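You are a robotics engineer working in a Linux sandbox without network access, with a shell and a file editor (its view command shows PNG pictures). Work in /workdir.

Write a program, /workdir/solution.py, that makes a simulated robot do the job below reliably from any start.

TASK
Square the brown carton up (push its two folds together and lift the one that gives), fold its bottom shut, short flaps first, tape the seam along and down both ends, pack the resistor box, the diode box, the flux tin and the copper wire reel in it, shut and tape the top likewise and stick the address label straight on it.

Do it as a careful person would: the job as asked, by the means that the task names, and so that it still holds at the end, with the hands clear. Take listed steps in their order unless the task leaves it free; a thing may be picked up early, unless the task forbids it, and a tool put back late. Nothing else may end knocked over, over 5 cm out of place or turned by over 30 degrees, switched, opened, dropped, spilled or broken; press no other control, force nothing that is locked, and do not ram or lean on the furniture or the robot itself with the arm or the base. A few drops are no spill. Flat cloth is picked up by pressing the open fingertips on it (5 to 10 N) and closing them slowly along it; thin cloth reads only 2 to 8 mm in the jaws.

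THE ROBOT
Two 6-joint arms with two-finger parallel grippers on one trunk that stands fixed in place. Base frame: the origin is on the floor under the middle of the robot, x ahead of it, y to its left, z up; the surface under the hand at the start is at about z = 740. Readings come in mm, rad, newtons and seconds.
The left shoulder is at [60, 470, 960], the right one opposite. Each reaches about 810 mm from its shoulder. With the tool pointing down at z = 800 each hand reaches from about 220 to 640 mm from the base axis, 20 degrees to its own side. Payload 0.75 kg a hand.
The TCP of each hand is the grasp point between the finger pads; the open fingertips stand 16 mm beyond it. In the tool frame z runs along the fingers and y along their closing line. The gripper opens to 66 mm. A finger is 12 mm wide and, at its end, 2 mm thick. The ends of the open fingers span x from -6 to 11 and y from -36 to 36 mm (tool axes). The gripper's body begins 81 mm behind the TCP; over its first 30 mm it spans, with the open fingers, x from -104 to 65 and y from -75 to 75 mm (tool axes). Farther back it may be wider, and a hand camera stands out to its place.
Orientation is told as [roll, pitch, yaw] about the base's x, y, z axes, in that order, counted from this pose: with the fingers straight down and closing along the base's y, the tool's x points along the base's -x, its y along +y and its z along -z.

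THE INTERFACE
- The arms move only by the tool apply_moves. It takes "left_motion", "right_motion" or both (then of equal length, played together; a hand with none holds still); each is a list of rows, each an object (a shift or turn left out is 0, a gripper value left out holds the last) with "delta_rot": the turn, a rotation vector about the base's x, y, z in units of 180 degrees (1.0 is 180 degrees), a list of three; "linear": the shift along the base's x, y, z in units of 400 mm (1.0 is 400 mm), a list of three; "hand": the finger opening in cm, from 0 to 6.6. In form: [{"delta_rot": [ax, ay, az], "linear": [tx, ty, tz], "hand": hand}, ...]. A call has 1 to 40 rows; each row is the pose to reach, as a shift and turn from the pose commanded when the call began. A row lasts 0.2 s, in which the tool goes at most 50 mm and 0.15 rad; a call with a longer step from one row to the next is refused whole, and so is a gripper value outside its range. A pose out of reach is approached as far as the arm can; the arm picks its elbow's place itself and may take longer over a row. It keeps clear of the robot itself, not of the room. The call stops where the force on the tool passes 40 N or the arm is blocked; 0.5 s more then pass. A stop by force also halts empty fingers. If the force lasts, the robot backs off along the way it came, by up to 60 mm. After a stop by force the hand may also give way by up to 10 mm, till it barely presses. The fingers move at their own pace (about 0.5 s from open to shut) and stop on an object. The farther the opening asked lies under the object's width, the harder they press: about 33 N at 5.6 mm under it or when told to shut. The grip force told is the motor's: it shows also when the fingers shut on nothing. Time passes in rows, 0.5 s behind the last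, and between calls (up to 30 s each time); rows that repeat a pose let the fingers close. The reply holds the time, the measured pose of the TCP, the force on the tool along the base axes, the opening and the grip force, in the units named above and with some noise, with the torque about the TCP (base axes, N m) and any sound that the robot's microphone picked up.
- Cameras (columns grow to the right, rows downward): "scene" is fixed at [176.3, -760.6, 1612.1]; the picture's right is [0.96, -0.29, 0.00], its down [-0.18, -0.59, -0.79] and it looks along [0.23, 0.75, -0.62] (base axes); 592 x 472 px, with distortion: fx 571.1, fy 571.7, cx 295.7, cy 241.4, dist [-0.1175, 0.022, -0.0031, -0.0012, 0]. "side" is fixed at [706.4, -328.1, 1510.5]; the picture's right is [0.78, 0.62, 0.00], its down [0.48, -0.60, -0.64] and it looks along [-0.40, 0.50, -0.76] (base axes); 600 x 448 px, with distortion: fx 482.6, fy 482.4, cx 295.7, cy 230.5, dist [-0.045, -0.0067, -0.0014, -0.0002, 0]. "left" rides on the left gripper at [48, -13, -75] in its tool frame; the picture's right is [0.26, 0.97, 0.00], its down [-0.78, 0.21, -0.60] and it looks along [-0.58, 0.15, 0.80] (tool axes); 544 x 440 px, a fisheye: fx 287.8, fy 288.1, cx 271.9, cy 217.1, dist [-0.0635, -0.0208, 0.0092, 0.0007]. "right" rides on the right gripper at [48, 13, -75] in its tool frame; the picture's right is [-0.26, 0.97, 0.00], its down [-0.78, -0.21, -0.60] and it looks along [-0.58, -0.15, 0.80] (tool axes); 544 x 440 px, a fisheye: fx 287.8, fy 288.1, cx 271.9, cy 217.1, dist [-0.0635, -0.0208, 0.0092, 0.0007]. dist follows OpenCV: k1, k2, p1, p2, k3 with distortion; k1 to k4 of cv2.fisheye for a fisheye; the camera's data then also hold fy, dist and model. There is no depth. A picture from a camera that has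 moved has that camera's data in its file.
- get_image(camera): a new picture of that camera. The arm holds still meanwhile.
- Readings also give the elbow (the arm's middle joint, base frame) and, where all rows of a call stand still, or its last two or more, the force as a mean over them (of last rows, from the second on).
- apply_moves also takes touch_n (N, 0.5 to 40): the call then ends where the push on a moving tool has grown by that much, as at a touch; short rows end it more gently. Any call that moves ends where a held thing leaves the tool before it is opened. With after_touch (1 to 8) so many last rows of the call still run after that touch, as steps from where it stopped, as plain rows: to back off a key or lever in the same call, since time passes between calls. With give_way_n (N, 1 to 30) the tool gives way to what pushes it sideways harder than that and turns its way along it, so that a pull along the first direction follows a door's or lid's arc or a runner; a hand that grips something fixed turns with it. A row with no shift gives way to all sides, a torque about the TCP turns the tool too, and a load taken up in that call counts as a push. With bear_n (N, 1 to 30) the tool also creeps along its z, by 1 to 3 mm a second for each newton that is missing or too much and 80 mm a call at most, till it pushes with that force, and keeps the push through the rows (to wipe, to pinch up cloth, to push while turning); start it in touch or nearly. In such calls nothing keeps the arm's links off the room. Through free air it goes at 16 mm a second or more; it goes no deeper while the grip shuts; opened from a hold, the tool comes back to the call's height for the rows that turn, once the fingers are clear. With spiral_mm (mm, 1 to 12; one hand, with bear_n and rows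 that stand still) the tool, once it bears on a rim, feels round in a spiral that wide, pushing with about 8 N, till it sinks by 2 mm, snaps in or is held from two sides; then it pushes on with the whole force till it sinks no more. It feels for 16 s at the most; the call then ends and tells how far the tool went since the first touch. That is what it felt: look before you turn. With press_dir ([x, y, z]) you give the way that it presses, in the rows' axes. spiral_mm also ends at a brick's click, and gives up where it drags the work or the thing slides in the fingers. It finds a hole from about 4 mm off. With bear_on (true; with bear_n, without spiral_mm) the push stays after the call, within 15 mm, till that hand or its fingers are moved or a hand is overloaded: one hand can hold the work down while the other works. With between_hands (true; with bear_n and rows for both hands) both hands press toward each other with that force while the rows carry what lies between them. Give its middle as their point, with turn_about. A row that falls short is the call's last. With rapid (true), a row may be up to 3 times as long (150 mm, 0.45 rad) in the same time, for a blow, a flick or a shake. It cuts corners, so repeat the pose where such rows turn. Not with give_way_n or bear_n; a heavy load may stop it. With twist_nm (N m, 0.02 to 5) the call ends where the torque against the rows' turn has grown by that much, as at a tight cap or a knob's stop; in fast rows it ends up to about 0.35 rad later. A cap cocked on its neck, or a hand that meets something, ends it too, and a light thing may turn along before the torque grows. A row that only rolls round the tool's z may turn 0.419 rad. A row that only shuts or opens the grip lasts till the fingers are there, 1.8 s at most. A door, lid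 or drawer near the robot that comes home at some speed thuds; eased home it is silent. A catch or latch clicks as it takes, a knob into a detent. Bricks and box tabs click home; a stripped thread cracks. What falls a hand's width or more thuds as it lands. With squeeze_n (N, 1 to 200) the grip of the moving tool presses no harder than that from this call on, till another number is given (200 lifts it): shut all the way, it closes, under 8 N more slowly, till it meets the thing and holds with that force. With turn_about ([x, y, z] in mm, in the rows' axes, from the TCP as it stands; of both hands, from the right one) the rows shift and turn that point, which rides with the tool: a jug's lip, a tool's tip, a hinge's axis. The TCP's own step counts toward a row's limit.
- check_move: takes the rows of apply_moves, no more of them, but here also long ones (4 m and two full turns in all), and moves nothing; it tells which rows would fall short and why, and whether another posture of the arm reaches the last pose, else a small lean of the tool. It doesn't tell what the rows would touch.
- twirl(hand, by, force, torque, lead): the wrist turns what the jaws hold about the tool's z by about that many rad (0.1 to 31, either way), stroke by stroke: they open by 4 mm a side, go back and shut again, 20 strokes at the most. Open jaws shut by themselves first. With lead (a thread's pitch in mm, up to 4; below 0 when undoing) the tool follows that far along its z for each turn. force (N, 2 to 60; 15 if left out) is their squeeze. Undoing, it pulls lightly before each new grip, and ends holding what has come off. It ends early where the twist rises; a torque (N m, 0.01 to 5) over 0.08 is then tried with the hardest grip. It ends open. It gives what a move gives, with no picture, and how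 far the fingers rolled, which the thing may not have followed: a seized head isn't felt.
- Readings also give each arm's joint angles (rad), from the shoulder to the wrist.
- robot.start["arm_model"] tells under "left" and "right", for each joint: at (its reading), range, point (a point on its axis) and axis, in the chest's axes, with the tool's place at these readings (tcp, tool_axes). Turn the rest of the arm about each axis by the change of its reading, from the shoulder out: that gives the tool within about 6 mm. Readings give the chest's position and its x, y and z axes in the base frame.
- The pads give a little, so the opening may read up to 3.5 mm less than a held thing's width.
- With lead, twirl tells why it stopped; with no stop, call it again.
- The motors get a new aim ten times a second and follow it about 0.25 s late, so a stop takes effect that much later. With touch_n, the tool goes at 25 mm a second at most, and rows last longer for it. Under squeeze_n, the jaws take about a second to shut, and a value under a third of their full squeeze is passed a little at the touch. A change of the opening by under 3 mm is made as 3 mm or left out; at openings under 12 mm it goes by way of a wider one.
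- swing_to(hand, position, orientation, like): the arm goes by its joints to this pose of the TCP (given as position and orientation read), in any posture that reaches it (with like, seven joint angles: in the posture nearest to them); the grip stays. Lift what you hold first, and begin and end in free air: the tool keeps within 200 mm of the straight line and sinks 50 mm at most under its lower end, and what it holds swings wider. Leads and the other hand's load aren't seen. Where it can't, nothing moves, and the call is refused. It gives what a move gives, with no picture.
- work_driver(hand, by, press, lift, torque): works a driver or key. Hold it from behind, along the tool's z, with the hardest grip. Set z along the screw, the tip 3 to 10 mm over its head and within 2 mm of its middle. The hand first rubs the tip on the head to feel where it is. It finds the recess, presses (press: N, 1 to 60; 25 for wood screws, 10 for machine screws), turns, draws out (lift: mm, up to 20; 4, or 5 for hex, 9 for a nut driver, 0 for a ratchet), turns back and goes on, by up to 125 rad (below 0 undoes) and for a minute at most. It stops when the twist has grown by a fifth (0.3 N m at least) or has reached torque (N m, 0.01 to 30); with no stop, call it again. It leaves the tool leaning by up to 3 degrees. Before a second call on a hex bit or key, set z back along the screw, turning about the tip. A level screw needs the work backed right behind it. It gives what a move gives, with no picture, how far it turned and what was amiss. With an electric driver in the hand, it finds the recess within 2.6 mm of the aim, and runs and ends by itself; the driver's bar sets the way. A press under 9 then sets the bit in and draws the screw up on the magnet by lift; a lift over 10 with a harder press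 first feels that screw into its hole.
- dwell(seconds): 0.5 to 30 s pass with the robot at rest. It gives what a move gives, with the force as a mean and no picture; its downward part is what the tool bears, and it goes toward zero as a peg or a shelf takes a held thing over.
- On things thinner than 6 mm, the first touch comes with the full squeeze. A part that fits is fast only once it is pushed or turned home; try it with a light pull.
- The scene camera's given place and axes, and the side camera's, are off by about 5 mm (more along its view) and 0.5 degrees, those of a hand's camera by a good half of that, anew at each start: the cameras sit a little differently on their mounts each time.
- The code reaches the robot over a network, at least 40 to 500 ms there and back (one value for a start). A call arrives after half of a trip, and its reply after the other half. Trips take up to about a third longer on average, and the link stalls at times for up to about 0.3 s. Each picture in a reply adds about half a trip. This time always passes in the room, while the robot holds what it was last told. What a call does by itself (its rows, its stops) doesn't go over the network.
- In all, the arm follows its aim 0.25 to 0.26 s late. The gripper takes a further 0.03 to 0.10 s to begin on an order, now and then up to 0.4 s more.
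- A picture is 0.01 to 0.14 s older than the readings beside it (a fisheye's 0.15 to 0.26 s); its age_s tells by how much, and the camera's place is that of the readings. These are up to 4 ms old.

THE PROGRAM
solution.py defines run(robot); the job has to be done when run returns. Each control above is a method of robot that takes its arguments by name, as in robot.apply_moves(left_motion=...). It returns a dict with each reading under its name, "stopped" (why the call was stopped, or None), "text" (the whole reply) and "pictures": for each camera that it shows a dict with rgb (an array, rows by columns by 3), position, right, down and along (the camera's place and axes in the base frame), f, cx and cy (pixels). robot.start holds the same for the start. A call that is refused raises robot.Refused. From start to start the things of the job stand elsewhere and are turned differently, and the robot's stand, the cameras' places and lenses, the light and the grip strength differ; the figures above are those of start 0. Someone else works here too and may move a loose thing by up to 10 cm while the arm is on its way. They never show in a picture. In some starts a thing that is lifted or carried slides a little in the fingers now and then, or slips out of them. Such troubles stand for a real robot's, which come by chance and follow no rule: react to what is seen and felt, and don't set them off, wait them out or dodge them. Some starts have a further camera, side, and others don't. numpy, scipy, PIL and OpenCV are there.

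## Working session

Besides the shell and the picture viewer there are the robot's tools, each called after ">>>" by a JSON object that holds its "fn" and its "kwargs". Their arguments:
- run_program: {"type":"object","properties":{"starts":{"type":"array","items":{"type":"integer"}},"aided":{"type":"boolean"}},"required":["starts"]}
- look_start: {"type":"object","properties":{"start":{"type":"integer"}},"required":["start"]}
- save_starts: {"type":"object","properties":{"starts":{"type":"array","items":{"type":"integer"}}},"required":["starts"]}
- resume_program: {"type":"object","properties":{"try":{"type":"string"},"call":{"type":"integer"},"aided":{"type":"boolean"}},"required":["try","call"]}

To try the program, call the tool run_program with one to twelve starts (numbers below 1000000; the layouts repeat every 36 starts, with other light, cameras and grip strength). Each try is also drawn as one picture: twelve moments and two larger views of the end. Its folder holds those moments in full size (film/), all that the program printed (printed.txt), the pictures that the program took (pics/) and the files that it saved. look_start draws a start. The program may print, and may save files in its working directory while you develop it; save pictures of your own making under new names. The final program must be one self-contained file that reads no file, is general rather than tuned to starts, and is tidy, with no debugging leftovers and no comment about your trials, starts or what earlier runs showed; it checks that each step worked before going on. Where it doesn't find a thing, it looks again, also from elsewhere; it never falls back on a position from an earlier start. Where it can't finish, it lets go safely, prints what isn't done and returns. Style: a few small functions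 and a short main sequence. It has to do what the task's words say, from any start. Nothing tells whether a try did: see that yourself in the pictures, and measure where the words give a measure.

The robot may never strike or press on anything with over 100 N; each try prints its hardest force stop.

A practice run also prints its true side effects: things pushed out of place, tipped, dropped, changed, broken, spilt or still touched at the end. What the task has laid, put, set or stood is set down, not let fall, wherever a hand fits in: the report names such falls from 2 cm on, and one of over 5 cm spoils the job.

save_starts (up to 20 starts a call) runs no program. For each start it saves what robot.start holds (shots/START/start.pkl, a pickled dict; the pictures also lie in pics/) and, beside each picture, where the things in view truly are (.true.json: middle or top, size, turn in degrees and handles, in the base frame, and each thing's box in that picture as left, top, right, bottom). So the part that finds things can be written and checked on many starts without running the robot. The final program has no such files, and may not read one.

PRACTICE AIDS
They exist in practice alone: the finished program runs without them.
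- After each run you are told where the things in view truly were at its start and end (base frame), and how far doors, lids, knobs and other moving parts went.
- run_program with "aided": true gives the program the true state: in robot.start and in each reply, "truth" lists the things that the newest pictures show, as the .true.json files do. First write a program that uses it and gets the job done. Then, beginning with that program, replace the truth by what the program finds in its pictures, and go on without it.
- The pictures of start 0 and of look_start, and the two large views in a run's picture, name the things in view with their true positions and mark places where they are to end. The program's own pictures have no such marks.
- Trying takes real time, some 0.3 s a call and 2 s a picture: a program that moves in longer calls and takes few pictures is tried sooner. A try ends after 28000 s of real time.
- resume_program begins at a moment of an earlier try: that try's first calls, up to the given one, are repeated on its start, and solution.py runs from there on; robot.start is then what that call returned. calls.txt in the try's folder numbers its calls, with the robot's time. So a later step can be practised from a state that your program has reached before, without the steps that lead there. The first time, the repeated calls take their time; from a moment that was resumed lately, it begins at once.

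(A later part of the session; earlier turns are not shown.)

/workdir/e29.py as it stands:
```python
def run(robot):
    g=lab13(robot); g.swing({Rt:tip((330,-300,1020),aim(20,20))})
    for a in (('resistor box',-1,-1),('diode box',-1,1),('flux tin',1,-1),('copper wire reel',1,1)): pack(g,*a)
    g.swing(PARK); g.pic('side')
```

```bash
cd /workdir && ls && wc -l lab.py work.py e29.py
```

```text
an1.py
an10.py
an2.py
an3.py
an4.py
an5.py
an6.py
an7.py
an8.py
an9.py
ba1.pkl
ba13.pkl
ba6.pkl
bb1.pkl
bb13.pkl
bb6.pkl
both.sh
calib.py
cam.py
chk.py
e1.py
e10.py
e11.py
e12.py
e13.py
e14.py
e15.py
e16.py
e17.py
e18.py
e19.py
e2.py
e20.py
e21.py
e22.py
e23.py
e24.py
e25.py
e26.py
e27.py
e28.py
e29.py
e3.py
e4.py
e5.py
e6.py
e7.py
e8.py
e9.py
geo.py
lab.py
last.py
lay.py
mk.sh
mont.py
pics
runs
shots
solution.py
start0
t1.py
t2.py
t3.py
t4.py
tr.py
up.py
v
work.py
  209 lab.py
  155 work.py
    4 e29.py
  368 total
```

```bash
cd /workdir && cat lab.py
```

```text
import numpy as np, json, pickle
from scipy.spatial.transform import Rotation as Ro
np.set_printoptions(precision=2,suppress=True,linewidth=170)
R0=np.diag([-1.,1,-1])
L,Rt='left','right'
X,Y,Z=np.eye(3)
def V(*a): return np.array(a,float)
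def rot(axis,deg): return Ro.from_rotvec(np.array(axis,float)/np.linalg.norm(axis)*np.radians(deg)).as_matrix()
def aim(az,tilt,spin=0):
    "tool leaning by tilt from straight down toward azimuth az, then spun about its z"
    return rot(Z,az)@rot(Y,-tilt)@R0@rot(Z,spin)
def Rz(a): c,s=np.cos(a),np.sin(a); return np.array([[c,-s,0],[s,c,0],[0,0,1.]])
def Ry(a): c,s=np.cos(a),np.sin(a); return np.array([[c,0,s],[0,1.,0],[-s,0,c]])
def rv(R): return Ro.from_matrix(R).as_rotvec()
def mix(a,b,t): return a[0]+(b[0]-a[0])*t,Ro.from_rotvec(rv(b[1]@a[1].T)*t).as_matrix()@a[1]
def tip(p,R): return V(*p)-16*R[:,2],R
SG={L:-1,Rt:1}; SH={L:V(60,470,960),Rt:V(60,-470,960)}
LO=V(-3.054,-1.815,0.035,-3.054,-1.8326,-3.054); HI=V(3.054,1.2217,3.1067,3.054,2.199,3.054)
def chain(h,q):
    s=SG[h]; A=Rz(s*q[0]); B=A@Ry(q[1]); C=B@Ry(q[2]); D=C@Rz(s*q[3]); E=D@Ry(q[4]); R=E@Rz(s*q[5])
    e=SH[h]+B@[60,0,300.]; w=e+C@[0,0,300.]
    return np.array([s*A[:,2],A[:,1],A[:,1],s*C[:,2],D[:,1],s*E[:,2]]),np.array([SH[h],SH[h],e,w,w,w]),w+R[:,2]*199.7,R
def fk(h,q): return chain(h,q)[2:]
def ik(h,p,R,near=None):
    s=SG[h]; w=np.array(p)-R[:,2]*199.7-SH[h]; a=np.arctan2(w[1],w[0]); r=np.hypot(w[0],w[1]); d=np.hypot(r,w[2]); U=np.hypot(60,300)
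    c=(U*U+d*d-300**2)/(2*U*d)
    up=np.arctan2(r,w[2])-np.arccos(min(c,1)); q2=up-np.arctan2(60,300); f=np.arctan2(r-U*np.sin(up),w[2]-U*np.cos(up))
    if f<q2: f+=2*np.pi
    M=(Rz(a)@Ry(f)).T@R; b=np.arccos(np.clip(M[2,2],-1,1)); al=np.arctan2(M[1,2],M[0,2]); ga=np.arctan2(M[2,1],-M[2,0])
    return V(s*a,q2,f-q2,s*al,b,s*ga)
def margin(h,p,R,near=None):
    q=ik(h,p,R,near); return min((q-LO).min(),(HI-q).min(),q[2]-.3,q[4]-.15)
def gravity(h,q):
    a,o,p,R=chain(h,q); e,w=o[2],o[3]
    ms=[(0.8,.3*SH[h]+.7*e,1),(0.7,(e+w)/2,2),(0.8,w+R[:,2]*91-R[:,0]*8,4)]
    return V(*[sum(m*np.cross(x-o[j],-9.81e-3*Z)@a[j] for m,x,k in ms if k>=j) for j in range(6)])
SAG=V(0,.0036,.0015,.012,.008,0); FR0=V(.0024,.005,.005,.003,.0035,.002); FRG=V(0,.002,.0013,0,0,0)
KP=V(130,260,260,60,60,30)
class Arm:
    def __init__(s,bot,h):
        s.bot,s.h=bot,h; s.off=np.zeros(6); s.edge=np.zeros((2,6)); s.dir=np.zeros(6); s.push=np.zeros(3); s.load=np.zeros(3); s.where=V(0,0,16); s.cmd=s.reading(); s.adopt()
    def reading(s): r=s.bot.last; return V(*r[s.h+'_position']),Ro.from_euler('xyz',r[s.h+'_orientation']).as_matrix()@R0
    def joints(s): return np.delete(s.bot.last[s.h+'_joint angles'],2)
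    def pose(s):
        q=s.joints(); (p,R),(p0,Ra),(p1,Rb)=s.reading(),fk(s.h,q),fk(s.h,q+s.off)
        return p+p1-p0,Rb@Ra.T@R
    def tip(s): p,R=s.pose(); return p+16*R[:,2]
    def force(s): return V(*s.bot.last[s.h+'_ft_force'])
    def width(s): return s.bot.last[s.h+'_gripper_width']
    def adopt(s): s.goal=s.pose(); s.q=s.joints()+s.off
    def order(s,pose):
        q=ik(s.h,*pose,s.q); s.dir=np.clip(s.dir+(q-s.q)/.004,-1,1); s.q,s.goal=q,pose; g=gravity(s.h,q)
        if (margin(s.h,*pose,q)<0 or abs(q[4])<.12) and s.bot.warn: print('UNREACH',s.h,pose[0],q); s.bot.warn-=1
        lead=-SAG*g+s.dir*(FR0+FRG*abs(g))+(s.edge[0]*(1-s.dir)+s.edge[1]*(1+s.dir))/2
        a,o,p0,Ra=chain(s.h,q); lead+=(np.cross(a,p0+16*Ra[:,2]-o)@s.push+np.cross(a,p0+Ra@s.where-o)@s.load)/1000/KP; p1,Rb=fk(s.h,q-s.off+lead)
        return pose[0]+p1-p0,Rb@Ra.T@pose[1]
    def error(s): p,R=s.pose(); return s.goal[0]-p,rv(s.goal[1]@R.T)
    def learn(s):
        a,o,p,_=chain(s.h,s.q); J=np.vstack([np.cross(a,p-o).T,200*a.T]); d,w=s.error()
        e=J.T@np.linalg.solve(J@J.T+400*np.eye(6),np.r_[d,200*w])
        for j in np.flatnonzero(abs(e)>.0015):
            k=int(e[j]>0); was=s.dir[j]; s.dir[j]=np.sign(e[j])
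            if was*s.dir[j]>.5: s.edge[k,j]+=e[j]
            else: s.edge[1-k,j]+=e[j]*abs(was); s.edge[k,j]+=.5*e[j]
        s.edge=np.clip(s.edge,-.04,.04)
def steps(a,b,mm,rad): return int(max(1,np.ceil(np.linalg.norm(b[0]-a[0])/mm),np.ceil(np.linalg.norm(rv(b[1]@a[1].T))/rad)))
class Bot:
    def __init__(s,robot):
        s.r=robot; s.last=dict(robot.start); s.warn=3; s.told=set(); s.log=[]; s.arm={h:Arm(s,h) for h in (L,Rt)}; s.l,s.rt=s.arm[L],s.arm[Rt]
    def move(s,paths,grip={},mm=30,rad=.11,hold=0,**kw):
        rows={h:[s.arm[h].cmd] for h in paths}
        for way in zip(*paths.values()):
            a={h:s.arm[h].goal for h in paths}; b=dict(zip(paths,way)); n=max(steps(a[h],b[h],mm,rad) for h in paths)
            for i in range(1,n+1):
                c={h:s.arm[h].order(mix(a[h],b[h],i/n)) for h in paths}; m=max(steps(rows[h][-1],c[h],48,.145) for h in paths)
                for h in paths: last=rows[h][-1]; rows[h]+=[mix(last,c[h],k/m) for k in range(1,m+1)]
        for h in paths: rows[h]=rows[h][1:]+rows[h][-1:]*hold
        for i in range(0,len(rows[h]),40):
            args={}; was={h:s.arm[h].cmd for h in paths}
            for h in paths:
                p0,Ra=was[h]; part=rows[h][i:i+40]; s.arm[h].cmd=part[-1]
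                args[h+'_motion']=[dict(linear=list((p-p0)/400),delta_rot=list(rv(R@Ra.T)/np.pi),**({'hand':grip[h]/10} if h in grip else {})) for p,R in part]
            rep=s.r.apply_moves(**args,**kw); s.last.update(rep); why=rep['stopped'] or ' '.join(x for x in rep['text'].split('\n') if 'out of reach' in x or 'short' in x)
            for x in rep['text'].split('\n'):
                if not x.startswith(('left_','right_','t:','chest','truth','stopped')) and 'joints allow' not in x and x not in s.told: s.told.add(x); print('TEXT',x[:150])
            s.log.append(({h:a.cmd for h,a in s.arm.items()},{k:v for k,v in s.last.items() if k not in('pictures','text','truth')}))
            if why:
                print('STOP',why); s.stops=getattr(s,'stops',0)+1
                if s.stops>3: raise RuntimeError('stops')
                for h in paths: s.anchor(h)
                return why
    def settle(s,*hs,tol=1.5,n=4):
        for _ in range(n):
            off=[h for h in hs if np.linalg.norm(s.arm[h].error()[0])>tol or np.linalg.norm(s.arm[h].error()[1])>.012]
            if not off: return
            for h in off: s.arm[h].learn()
            s.move({h:[s.arm[h].goal] for h in off},hold=1)
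    def go(s,h,*way,w=None,fix=False,**kw):
        why=s.move({h:list(way)},{} if w is None else {h:w},**kw)
        if fix and not why: s.settle(h)
        return why
    def swing(s,goals,grip={},**kw):
        "free-air travel, straight in joint space"
        q={h:(s.arm[h].q,ik(h,*goals[h],s.arm[h].q)) for h in goals}; n=int(max(abs(b-a).max() for a,b in q.values())/.12)+1
        return s.move({h:[fk(h,a+(b-a)*i/n) for i in range(1,n+1)] for h,(a,b) in q.items()},grip,mm=45,rad=.14,**kw)
    def anchor(s,h,push=np.zeros(3)):
        "make the commanded pose known"
        a=s.arm[h]; a.adopt(); a.dir*=0; a.push=push; a.cmd=p,R=a.order(a.goal); rep=s.r.swing_to(hand=h,position=list(p),orientation=list(Ro.from_matrix(R@R0).as_euler('xyz')),like=s.last[h+'_joint angles']); s.last.update(rep)
    def by(s,h,d,**kw): p,R=s.arm[h].goal; return s.go(h,(p+V(*d),R),**kw)
    def grip(s,h,w,**kw): s.go(h,s.arm[h].goal,w=w,hold=2,**kw)
    def pic(s,*cs):
        for c in cs: s.last.update(s.r.get_image(camera=c))
    def dwell(s,t): s.last.update(s.r.dwell(seconds=t))
    def st(s,tag='',hands=(L,Rt),things=None):
        o=f"{tag} t{s.last['t']:.0f}"; I=lambda v:','.join('%d'%round(x) for x in v)
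        for h in hands: a=s.arm[h]; o+=f" |{h[0]} {I(a.tip())} e{I(a.error()[0])} F{I(a.force())} w{a.width():.0f}"
        o+=' |'
        for t in sorted(s.last.get('truth',[]),key=lambda t:t['name']):
            n=t['name']
            if 'flap' in n and abs(t['now'])>=1: o+=' '+''.join(w[0] for w in n.split()[2:4])+'%d'%t['now']
            elif 'left wall' in n or 'right wall' in n: o+=' %sw%d@'%(n[13],t['now'])+I(t['centre'])
            elif n=='brown carton' or things and things in n: o+=f" [{n[-6:]} {I(t.get('centre',t.get('top')))} y{t.get('yaw')} t{t.get('tilt')}]"
        print(o)
    def truth(s,name): return next((t for t in s.last['truth'] if t['name'].endswith(name)),None)
    def keep(s): pickle.dump(s.log,open('log.pkl','wb'))
def lab13(robot):
    g=Bot(robot); g.l.off=np.radians([1.91,0.95,-0.3,-4.03,-1.8,2.12]); g.rt.off=np.radians([0.34,0.65,0.3,-2.65,0.33,-4.77])
    for h in (L,Rt): g.anchor(h)
    return g
CAMP={L:V(48,-13,-75),Rt:V(48,13,-75)}
CAMR={L:np.array([[0.26,0.97,0],[-0.78,0.21,-0.60],[-0.58,0.15,0.80]]).T,Rt:np.array([[-0.26,0.97,0],[-0.78,-0.21,-0.60],[-0.58,-0.15,0.80]]).T}
MOUNT={L:V(-2.1,-.2,-4.9),Rt:V(-.4,-.8,.5)}
def snap(g,h,name):
    "picture of a hand camera with the corrected pose"
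    import cv2
    g.pic(h); d=dict(g.last['pictures'][h]); rgb=d.pop('rgb'); a=g.arm[h]; (p,R),(p1,R1)=a.reading(),a.pose(); T=R1@R.T
    d['position']=p1+T@(V(*d['position'])-p)+R1@MOUNT[h]
    for k in ('right','down','along'): d[k]=T@V(*d[k])
    cv2.imwrite(name+'.png',rgb[...,::-1]); json.dump({k:(np.array(v).tolist() if k!='truth' else 0) for k,v in d.items()},open(name+'.json','w'))
def gunst(g,tag=''):
    t=g.truth('tape gun'); p,R=g.l.pose()
    if t is None: print(tag,'no gun'); return
    print(tag,'t%.0f'%g.last['t'],'tcp',p.round(),'F',g.l.force().round(),'T',V(*g.last['left_wrist_torque']),'w%.1f f%.0f'%(g.l.width(),g.last['left_finger_force']),'gun c',((V(*t['centre'])-p)@R).round(),'h',((V(*t['handles'][0])-p)@R).round(),t['yaw'],t['tilt'])
def gunrel(g):
    "roller centre and gun axes (u,v,w columns) in the tool frame, from truth"
    t=g.truth('tape gun'); p,R=g.l.pose(); c=(V(*t['centre'])-p)@R; h=(V(*t['handles'][0])-p)@R; d=c-h
    a=np.arctan2(d[2],-d[0]); b=np.arcsin(d[1]/np.linalg.norm(d))-np.arctan2(17,93)
    G=rot(Y,np.degrees(a))@R0@rot(Z,np.degrees(b))
    return c+G@V(142.5,-51.5,0),G,np.degrees(a),np.degrees(b)
def gunst(g,tag=''):
    if g.truth('tape gun') is None: print(tag,'no gun'); return
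    r,G,a,b=gunrel(g); p,R=g.l.pose(); I=lambda v:','.join('%d'%round(x) for x in v)
    print(tag,'t%.0f'%g.last['t'],'roller',I(p+R@r),'rel',I(r),'a%.0f b%.0f'%(a,b),'e',I(g.l.error()[0]),'F',I(g.l.force()),'T',I(100*V(*g.last['left_wrist_torque'])),'w%.1f f%.0f'%(g.l.width(),g.last['left_finger_force']))
def takegun(g,x0=358,y0=532,rel=90):
    R=aim(0,0)
    g.go(L,tip((x0,y0,860),R),w=45); g.go(L,tip((x0,y0,790),R),fix=True); g.go(L,tip((x0,y0,752),R),mm=10,fix=True)
    g.grip(L,0); g.l.push=V(0,0,3); c=V(596,y0,740); d=V(x0,y0,768)-c
    g.go(L,*[(c+rot(Y,a)@d,aim(0,t)) for a,t in ((10,0),(20,15),(30,30),(40,rel-40),(50,rel-50),(60,rel-60),(68,rel-68))],mm=15); g.l.push=V(0,0,4.5)
    g.by(L,(-20,0,40),mm=10,hold=1); gunst(g,'taken')
def gunpose(rel,p,lean=0,az=0):
    "tool pose that puts the roller at p, the gun leaning back (toward its blade) by lean; trailing side toward +y turned by az"
    W=rot(Z,az)@rot(X,-lean)@np.array([[0,0,1],[0,1,0],[-1,0,0.]]); R=W@rel[1].T
    return V(*p)-R@rel[0],R
def at(p,R,local): return V(*p)-R@V(*local),R
def frame(g):
    "carton centre and axes (columns: toward top flaps, toward left wall, third) from truth"
    seen={}
    for c in ('side','scene',None):
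        seen.update({t['name']:t for t in g.last.get('truth',[])})
        if 'brown carton left wall' in seen and 'brown carton right wall' in seen or c is None: break
        g.pic(c)
    l,r=seen['brown carton left wall'],seen['brown carton right wall']; u=V(*l['centre'])-V(*r['centre']); u/=np.linalg.norm(u); a=-V(*l['axis'])
    return (V(*l['centre'])+V(*r['centre']))/2,np.array([a,u,np.cross(a,u)]).T
def see(g,*cams):
    d={}
    for c in cams: g.pic(c); d.update({t['name'].replace('brown carton ',''):t for t in g.last['truth']})
    return d
def hold13(robot,load=4.5):
    "resume with the right hand left pressing as it is"
    g=Bot(robot); g.l.off=np.radians([1.91,0.95,-0.3,-4.03,-1.8,2.12]); g.rt.off=np.radians([0.34,0.65,0.3,-2.65,0.33,-4.77]); g.anchor(L,V(0,0,load)); g.rt.adopt(); g.rt.cmd=g.rt.order(g.rt.goal); return g
def gunsay(g,tag,c,W):
    g.pic('side'); r,G,a,b=gunrel(g); p,R=g.l.pose(); t=g.truth('brown carton'); txt=[x for x in g.last['text'].split('\n') if 'sound' in x.lower() or 'heard' in x.lower()]
    print(tag,((p+R@r-c)@W).round(),'a%.0f b%.0f'%(a,b),'F',g.l.force().round(),'T%.2f'%g.last['left_wrist_torque'][0],t['centre'][:2],t['yaw'],[g.truth(n)['now'] for n in ('front bottom flap','back bottom flap') if g.truth(n)],*txt)
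HAND=np.array([(-8,y,-91,22) for y in(-60,-30,0,30,60)]+[(x,y,-91,16) for y in(-62,62) for x in (-25,12)]+[(55,0,-85,24),(30,0,-95,20),(-95,0,-118,32),(-55,0,-118,18),(0,0,-130,35),(0,0,-165,35)]+[(x,k*y,z,r) for k in (-1,1) for x,y,z,r in ((3,32,12,6),(3,35,-5,9),(0,39,-28,15),(0,41,-55,24))],float)
def spheres(h,q,extra=np.zeros((0,4))):
    a,o,p,R=chain(h,q); H=np.vstack([HAND,extra]); bend=SH[h]+Rz(SG[h]*q[0])@Ry(q[1])@[0,0,300.]
    arm=np.vstack([np.linspace(o[2],o[3],7),np.linspace(SH[h],bend,4)[2:]])
    return np.vstack([np.c_[p+H[:,:3]@R.T,H[:,3]],np.c_[arm,np.full(9,40)]])
ROOM=[(V(500,0,700),np.eye(3),V(250,900,75)),(V(-100,0,700),np.eye(3),V(250,900,140)),(V(0,740,900),np.eye(3),V(900,100,900)),(V(800,300,800),rot(Y,20),V(110,400,300)),(V(550,0,780),np.eye(3),V(110,130,38))]
def clearance(S,boxes,others):
    d=[(np.linalg.norm(np.maximum(abs((S[:,:3]-c)@W)-half,0),axis=1)-S[:,3]).min() for c,W,half in boxes]
    return min(*d,(np.linalg.norm(S[:,None,:3]-others[:,:3],axis=2)-S[:,None,3]-others[:,3]).min())
def route(h,qa,qb,boxes,others,extra=np.zeros((0,4))):
    base=[(SH[h]-90*Z,np.eye(3),V(100,100,45)),(SH[h],np.eye(3),V(65,65,45))]
    def free(q): S=spheres(h,q,extra); return min(clearance(S,boxes,others),clearance(S[:-2],base,others[:1]),S[-3,0]+70,200*min((q-LO).min(),(HI-q).min(),q[4]-.1)+10)
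    def cost(K):
        Q=np.vstack([np.linspace(a,b,int(abs(b-a).max()/.1)+2)[1:] for a,b in zip(K,K[1:])])
        return sum(max(0,min(25,fa-3+30*abs(q-qa).max(),fb-3+30*abs(q-qb).max())-free(q))**2 for q in Q)
    fa,fb=free(qa),free(qb); rng=np.random.default_rng(0); K=np.linspace(qa,qb,5); best=cost(K)
    for k in range(400):
        if best<4: break
        T=K.copy(); T[1:4]=np.clip(K[1:4]+np.outer(rng.integers(0,2,3),rng.normal(size=6))*rng.choice((.05,.15,.4)),LO+.1,HI-.1); c=cost(T)
        if c<best: K,best=T,c
    if k>50: print('route',h,k,round(best),round(fa),round(fb))
    return K
def travel(g,h,pose,w=None,extra=np.zeros((0,4)),**kw):
    o=L if h==Rt else Rt; K=route(h,g.arm[h].q,ik(h,*pose),ROOM+getattr(g,'boxes',[]),spheres(o,g.arm[o].q),extra)
    Q=np.vstack([np.linspace(a,b,int(abs(b-a).max()/.12)+2)[1:] for a,b in zip(K,K[1:])])
    return g.move({h:[fk(h,q) for q in Q]},{} if w is None else {h:w},mm=45,rad=.14,**kw)
```

```bash
cd /workdir && cat work.py && cat e29.py
```

```text
def box(g,side=0):
    c,A=frame(g); u=A[:,1]*np.sign(A[:,1]@V(1,.5,0)); a=np.degrees(np.arctan2(u[1],u[0])); W=rot(Z,a); t=g.truth('brown carton')
    if side: d=(V(*t['centre'])-c)@W; c=c+W@V(d[0]*side*np.sign(d[1]),side*(abs(d[1])-77),0)
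    return c,W
PARK={L:tip((330,400,1060),aim(-30,15)),Rt:tip((300,-80,1020),aim(60,45))}
def stand_path(c,yaw,to,az,beta=15,pitch=15):
    T0=rot(Z,beta)@np.array([Y,Z,X]).T; T=T0@rot(X,pitch); G=V(-100,-25,77); W=rot(Z,yaw)
    pre=[tip(c+W@(G+V(0,0,6)-d*rot(Z,beta)@X),W@T) for d in (70,0)]; way=[]
    for phi,f,k in ((0,0,0),(20,.15,0),(40,.4,.05),(60,.7,.2),(75,.9,.45),(85,1,.7),(90,1,1)):
        t=np.radians(phi); q=c*(1-f)+V(to[0],to[1],0)*f; q[2]=740+79*np.cos(t)+126*np.sin(t)+15; W=rot(Z,yaw*(1-k)+(az+90)*k)@rot(Y,phi)
        way.append(tip(q+W@(G+V(0,0,6*(1-f))),W@T0@rot(X,pitch*(1-k))))
    return pre,way,tip(q+W@G-17*Z,W@T0)
def standup(g,to,az):
    c,A=frame(g); u=A[:,1]; pre,way,end=stand_path(c,np.degrees(np.arctan2(-u[0],u[1])),to,az)
    g.go(Rt,PARK[Rt]); g.swing({L:tip((300,250,1060),aim(-10,30,-90))},{L:60}); g.swing({L:(pre[0][0]+50*Z,pre[0][1])}); g.go(L,pre[0],fix=True)
    g.go(L,pre[1],mm=12,fix=True); g.grip(L,0); g.st('grip',(L,))
    g.go(L,*way,mm=15); g.settle(L); g.st('up',(L,)); g.go(L,end,mm=5,rad=.05,hold=1); g.st('set',(L,))
def push_pose(c,W,h,s,y,R):
    def P(al,off=5):
        a=np.radians(al); r=58; return {h:tip(c+W@V(s*(110-r*np.sin(a)+off*np.cos(a)),y,47+r*np.cos(a)+off*np.sin(a)),W@R)}
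    return P
def short_pose(c,W,al,off=5):
    a=np.radians(al); r=np.interp(al,(0,60,100),(62,58,48)); o={}
    for h,s,R in ((L,1,aim(0,-10)),(Rt,-1,aim(0,58))):
        o[h]=tip(c+W@V(s*(110-r*np.sin(a)+off*np.cos(a)),0,47+r*np.cos(a)+off*np.sin(a)),W@R)
    return o
def long_pose(c,W,al,off=5,x=-45):
    a=np.radians(al); r=np.interp(al,(0,90),(62,46)); o={}
    for h,s,R in ((L,1,aim(-90,28)),(Rt,-1,aim(90,60))):
        o[h]=tip(c+W@V(x,s*(75-r*np.sin(a)+off*np.cos(a)),51+r*np.cos(a)+off*np.sin(a)),W@R)
    return o
def up(P,dz): return {h:(p+dz*Z,R) for h,(p,R) in P.items()}
def fold(g,Q,A,hands=(L,Rt),w=60):
    P=lambda *a:{h:Q(*a)[h] for h in hands}; way=lambda A,*a:{h:[P(x,*a)[h] for x in A] for h in hands}
    g.swing(up(P(A[0],45),60),{h:w for h in hands}); g.move(way(A[:1],45)); g.move(way(A[:1],25)); g.settle(*hands)
    for k in (A[:1],A[1:2],A[2:4],A[4:]): g.move(way(k),mm=8,hold=1); g.st('a%d'%k[-1],hands)
    g.dwell(2); g.move(way((70,45),10),mm=8); g.move({h:[up(P(30,35),50)[h]] for h in hands}); g.st('off',hands)
def vice_pose(c,W,dz=0): return tip(c+W@V(-30,-77,96+dz),W@aim(0,48))
def vice(g,c,W):
    g.swing({Rt:vice_pose(c,W,70)},{Rt:50}); g.go(Rt,vice_pose(c,W,45),fix=True); g.go(Rt,vice_pose(c,W),mm=12,fix=True); g.grip(Rt,0); g.st('vice',(Rt,))
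def crease_pose(c,W,s,inn,z): return tip(c+W@V(s*(109.5-inn),-22,47+z),W@aim(-90,10))
def crease(g,c,W,s,meanwhile=None,w=10):
    P=lambda inn,z:crease_pose(c,W,s,inn,z)
    g.swing({L:P(12,100)},{L:66}); g.go(L,P(12,55),fix=True); g.go(L,P(8,10),P(3,-27),mm=10,hold=1)
    g.go(L,P(3,-27),w=w,hold=5); g.st('shut',(L,))
    meanwhile() if meanwhile else g.dwell(5)
    g.go(L,P(3,-27),w=66,hold=3); g.go(L,P(8,0),P(10,25),mm=5); g.go(L,P(10,100)); g.st('rest',(L,))
def shorts(g,c,W):
    A=(0,15,35,55,75,92)
    fold(g,push_pose(c,W,Rt,-1,50,aim(20,50)),A,(Rt,),0); vice(g,c,W); g.go(L,g.l.goal,w=40,hold=2); g.by(L,(0,0,80))
    fold(g,push_pose(c,W,L,1,-48,aim(-90,20)),A,(L,),0); c,W=box(g)
    crease(g,c,W,1); g.go(Rt,g.rt.goal,w=40,hold=2); g.by(Rt,(0,0,70)); g.swing({Rt:PARK[Rt]}); crease(g,*box(g),-1)
def hold_pose(c,W,z,x=-20,az=35,tilt=52): return at(c+W@V(x,0,55+z),W@aim(az,tilt),(7,0,16))
def hold(g,c,W,F=14,**k):
    P=lambda z:hold_pose(c,W,z,**k)
    g.swing({Rt:P(80)},{Rt:62}); g.go(Rt,P(55),fix=True); g.go(Rt,P(2),mm=8); g.rt.push=V(0,0,-F); g.go(Rt,P(-3),hold=3); g.st('held',(Rt,))
def take(g,x0=358,y0=532,tilt=74):
    R=aim(0,0); g.swing({L:tip((x0,y0-20,930),R)},{L:45})
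    g.go(L,tip((x0,y0,790),R),fix=True); g.go(L,tip((x0,y0,752),R),mm=10,fix=True)
    g.grip(L,0); g.l.push=V(0,0,3); c=V(596,y0,740); d=V(x0,y0,768)-c
    g.go(L,*[(c+rot(Y,a)@d,aim(0,t)) for a,t in ((10,0),(20,5),(30,10),(40,15),(50,20),(60,20),(68,20))],mm=15); g.l.push=V(0,0,4.5)
    g.go(L,(V(480,500,1100),aim(-15,20)),(V(440,400,1190),aim(-55,35)),(V(440,400,1200),aim(-55,tilt)),mm=20,hold=2); g.go(L,(V(470,380,1190),aim(-63,tilt-24)),mm=20,fix=True); g.pic('side'); gunst(g,'taken')
def gunsay(g,tag,c,W,pic=True):
    txt=[x for x in g.last['text'].split('\n') if 'heard' in x.lower()]
    if pic: g.pic('side')
    r,G,a,b=gunrel(g); p,R=g.l.pose(); t=g.truth('brown carton'); I=lambda v:','.join('%d'%round(x) for x in v)
    print(tag,I((p+R@r-c)@W),'a%.0f b%.0f'%(a,b),'e',I(g.l.error()[0]@W),'F',I(g.l.force()@W),'T%.2f'%(V(*g.last['left_wrist_torque'])@W)[1],I(t['centre']) if t else '',t and t['yaw'],*txt)
def tape(g,c,W,part=9):
    az=np.degrees(np.arctan2(W[1,0],W[0,0])); rel=gunrel(g); top=c+55*Z; say=lambda t:gunsay(g,t,top,W)
    P=lambda x,z,lean:gunpose(rel,top+W@V(x,0,z),lean,az-90)
    g.go(L,P(165,30,22),P(150,-50,22),mm=20,fix=True); say('pre'); rel=gunrel(g)
    for x,z in ((125,-50),(98,-48),(98,-20),(98,4)): g.go(L,P(x,z,22),mm=4,hold=2); say((x,z))
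    g.go(L,P(130,4,22),P(125,25,20),P(108,22,18),mm=6,hold=1); say('corner'); g.go(L,P(108,11,18),mm=3); g.l.push=V(0,0,-4.5); g.go(L,P(108,11,18),hold=4); say('down')
    g.go(L,P(45,11,12),mm=5,hold=1); say('laid')
    g.rt.push=V(0,0,0); g.by(Rt,(0,0,30)); g.go(Rt,hold_pose(c+W@V(0,-130,0),W,60,az=60,tilt=60)); say('free')
    g.go(L,P(0,11,0),P(-50,11,-15),mm=6); say('mid'); g.go(L,P(-108,11,-35),mm=6,hold=1); say('end')
    H=lambda z:hold_pose(c+W@V(0,-35,0),W,z,x=10,az=60,tilt=60)
    g.go(Rt,H(30),fix=True); g.go(Rt,H(2),mm=6); g.rt.push=V(0,0,-16); g.go(Rt,H(-3),hold=3); g.st('held',(Rt,))
    g.l.push=V(0,0,4.5); g.go(L,P(-110,20,-40),P(-135,20,-48),P(-138,-5,-48),mm=6,fix=True); say('round')
    for x,z in ((-125,-5),(-105,-5),(-105,-30),(-105,-55)): g.go(L,P(x,z,-48),mm=4,hold=2); say((x,z))
    g.go(L,P(-112,-55,-28),mm=4,rad=.05,hold=2); say('cut'); g.go(L,P(-150,-50,-35),mm=5,hold=1); say('off'); g.go(L,P(-170,40,-35),mm=8,hold=1); say('up')
def pinch_pose(h,c,az,phi,tau,inn=0):
    "both fingertips on a long wall, their line turned by phi in it, the tool leaning by tau about that line"
    s=1 if h==L else -1; W=rot(Z,az); R=W@rot(Y,phi)@aim(-90*s,90-tau)
    return at(c+W@V(0,s*(79-inn+5.5*abs(np.sin(np.radians(tau)))),0),R,(3.5,0,16))
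def one(P): return {h:[p] for h,p in P.items()}
def azof(W): return np.degrees(np.arctan2(W[1,0],W[0,0]))
def steer_pose(c,az,inn,dz=0): return {L:pinch_pose(L,c+dz*Z,az,15,50,inn),Rt:pinch_pose(Rt,c+dz*Z,az,-az,50,inn)}
def squeeze(g,az,F): g.l.push=rot(Z,az)@V(0,-F,0); g.rt.push=-g.l.push
def steer(g,c,W,to,az1):
    az=azof(W); c=c+10*Z; to=V(*to,c[2])
    g.swing(steer_pose(c,az,-35,90),{L:66,Rt:66}); g.move(one(steer_pose(c,az,-20))); g.settle(L,Rt); squeeze(g,az,3); g.move(one(steer_pose(c,az,1)),mm=5)
    g.move({h:[steer_pose(c+(to-c)*t,az+(az1-az)*t,1)[h] for t in (.33,.67,1)] for h in (L,Rt)},mm=10,rad=.05,hold=1); g.st('steered')
    squeeze(g,0,0); g.move(one(steer_pose(to,az1,-25)),mm=8)
def tip_path(h,c,az,to,inn=3):
    K=[(c,az,0),(c+20*Z,az,0),(V(*to,962),0,10),(V(*to,962),0,75),(V(*to,910),0,90),(V(*to,872),0,90)]; o=[]
    for a,b in zip(K,K[1:]):
        for t in (.33,.67,1): p,az,ph=[x+(y-x)*t for x,y in zip(a,b)]; o.append(pinch_pose(h,p,az,ph,np.interp(ph,(0,90),(5,0)),inn))
    return o
def tipover(g,c,W,to=(410,200)):
    az=azof(W); c=c+W@V(-20,0,14); P=lambda inn:{h:pinch_pose(h,c,az,0,5,inn) for h in (L,Rt)}
    g.swing(P(-30),{L:66,Rt:0}); g.move(one(P(-12))); g.settle(L,Rt); squeeze(g,az,8); g.move(one(P(3)),mm=4,hold=2); g.st('pinch')
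    way={h:tip_path(h,c,az,to) for h in (L,Rt)}
    for a,b in ((0,3),(3,9),(9,12),(12,15)): g.move({h:w[a:b] for h,w in way.items()},mm=8,rad=.06,hold=1); g.st('f%d'%b)
    squeeze(g,0,0); E=lambda inn,z,tau=0:{h:[pinch_pose(h,V(*to,z),0,90,tau,inn)] for h in (L,Rt)}
    g.move(E(-15,872),mm=4); g.move(E(-60,1030)); g.st('off')
def right_path(c,yaw,to,az,beta=10,pitch=15):
    T0=rot(Z,beta)@np.array([Y,Z,X]).T; T=T0@rot(X,pitch); G=V(-96,0,112); W=rot(Z,yaw)
    pre=[tip(c+W@(G+V(0,0,6)-d*rot(Z,beta)@X),W@T) for d in (65,0)]; way=[]
    for phi,f,k in ((0,0,0),(20,.15,0),(40,.4,.1),(60,.7,.4),(75,.9,.7),(90,1,1)):
        t=np.radians(phi); q=c*(1-f)+V(to[0],to[1],0)*f; q[2]=740+114*np.cos(t)+55*np.sin(t)+15; W=rot(Z,yaw*(1-k)+az*k)@rot(Y,phi)
        way.append(tip(q+W@(G+V(0,0,6*(1-f))),W@T0@rot(X,pitch*(1-k))))
    return pre,way,tip(q+W@G-17*Z,W@T0)
VIA=tip((290,250,1090),aim(-10,30,-90))
def upright(g,c,yaw,to,az):
    pre,way,end=right_path(c,yaw,to,az)
    g.swing({Rt:PARK[Rt],L:VIA},{L:60}); g.swing({L:(pre[0][0]+V(0,0,40),pre[0][1])}); g.go(L,pre[0],fix=True); g.go(L,pre[1],mm=12,fix=True); g.grip(L,0); g.st('grip',(L,))
    g.go(L,*way,mm=15); g.settle(L); g.st('up',(L,)); g.go(L,end,mm=5,rad=.05,hold=1); g.st('set',(L,)); g.grip(L,40); g.by(L,(0,0,80))
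def splay_pose(c,W,al,off=3):
    a=np.radians(al); r=56; o={}
    for h,s,R in ((L,1,aim(0,-10)),(Rt,-1,aim(5,45))):
        o[h]=tip(c+W@V(0,s*(75+r*np.sin(a)-off*np.cos(a)),51+r*np.cos(a)+off*np.sin(a)),W@R)
    return o
def splay(g,c,W,top=100):
    P=lambda *a:splay_pose(c,W,*a); one=lambda P:{h:[p] for h,p in P.items()}
    g.swing(up(P(0,28),70),{L:0,Rt:0}); g.move(one(up(P(0,28),35))); g.settle(L,Rt); g.move(one(P(0,25)))
    for a in range(0,top+1,10):
        g.move(one(P(a)),mm=6,hold=int(a%30==0))
        if a%30==0 or a==top: g.st('s%d'%a)
    g.dwell(2); g.move({h:[P(a,8)[h] for a in (70,50)]+[up(P(40,20),70)[h]] for h in (L,Rt)},mm=10); g.st('splayed')
def lay_pose(rel,e,t,dz=0,spot=V(596,499,740)):
    G=rot(Y,e); return spot+dz*Z+G@(V(-11,0,29)-rel[1].T@rel[0]),aim(0,t)
def putback(g):
    g.pic('side'); rel=gunrel(g); t0=rel[2]-78; P=lambda e,dz=0:lay_pose(rel,e,t0*(e/78)**1.5,dz)
    g.go(L,(V(440,400,1190),aim(-45,35)),P(78,100),P(78,25),mm=20,fix=True); g.pic('side'); gunst(g,'over'); rel=gunrel(g); g.l.push=V(0,0,1)
    for e in (78,65,50,35,20,10,0): g.go(L,P(e),mm=8,hold=1); gunst(g,str(e))
    g.l.push=V(0,0,0); g.grip(L,45); g.by(L,(0,-10,150)); g.pic('side'); print(g.truth('tape gun'))
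def box2(g):
    t=g.truth('brown carton'); b=g.truth('back wall'); i=g.truth('carton inside'); a=(t['yaw']+90)%180-90
    c=(V(*t['centre'])+V(*b['centre']))/2 if b else V(*i['top'][:2],t['centre'][2]); return c,rot(Z,a)
GOODS={'resistor box':(84,50,30),'diode box':(66,44,28),'flux tin':(51,51,26),'copper wire reel':(52,52,32)}
def pick_pose(h,p,yaw,size):
    a,b,ht=size; out=[]
    for az in ((yaw,yaw+180) if a>b else range(-180,180,15)):
        for t in (20,27,35):
            P=tip(V(p[0],p[1],740+ht-14)+rot(Z,az)@V((a-b)/3+5,0,0),aim(az,t)); out.append((min(.25,margin(h,*P),margin(h,P[0]+80*Z,P[1]))-t/500+.02*np.cos(np.radians(az-np.degrees(np.arctan2(*(p-SH[h])[1::-1])))),t,az,P))
    return max(out,key=lambda o:o[0])
def slot_pose(c,W,s,e,size,dz=0):
    a,b,ht=size; return tip(V(c[0],c[1],748+ht-14+dz)+W@V(34*e,s*(71-a/2+(a-b)/3+5),0),W@rot(Y,-10*e)@aim(90*s,20))
def pack(g,name,s,e):
    g.pic('side'); t=g.truth(name); size=GOODS[name]; m,tl,az,(p,R)=pick_pose(L,V(*t['centre']),t['yaw'],size); print(name,round(m,2),tl,az,t['size'])
    g.swing({L:(p+190*Z,R)},{L:min(66,size[1]+18)}); g.go(L,(p+60*Z,R),fix=True); g.go(L,(p,R),mm=12,fix=True); g.grip(L,0); g.go(L,(p+190*Z,R)); g.st('got',(L,),name); w=g.l.width()
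    g.pic('side'); c,W=box2(g); P=lambda dz:slot_pose(c,W,s,e,size,dz)
    g.swing({L:P(190)}); g.go(L,P(50),fix=True); g.go(L,P(2),mm=8,hold=1); g.st('down',(L,),name); g.go(L,P(2),w=w+10,hold=3); g.go(L,P(40),mm=10); g.go(L,P(190)); g.pic(L,'side')
    t=g.truth(name); c,W=box2(g); print(name,t and ((V(*t['centre'])-c)@W).round(),t and (t['yaw'],t['tilt']))
def run(robot):
    g=lab13(robot); g.swing({Rt:tip((330,-300,1020),aim(20,20))})
    for a in (('resistor box',-1,-1),('diode box',-1,1),('flux tin',1,-1),('copper wire reel',1,1)): pack(g,*a)
    g.swing(PARK); g.pic('side')
```

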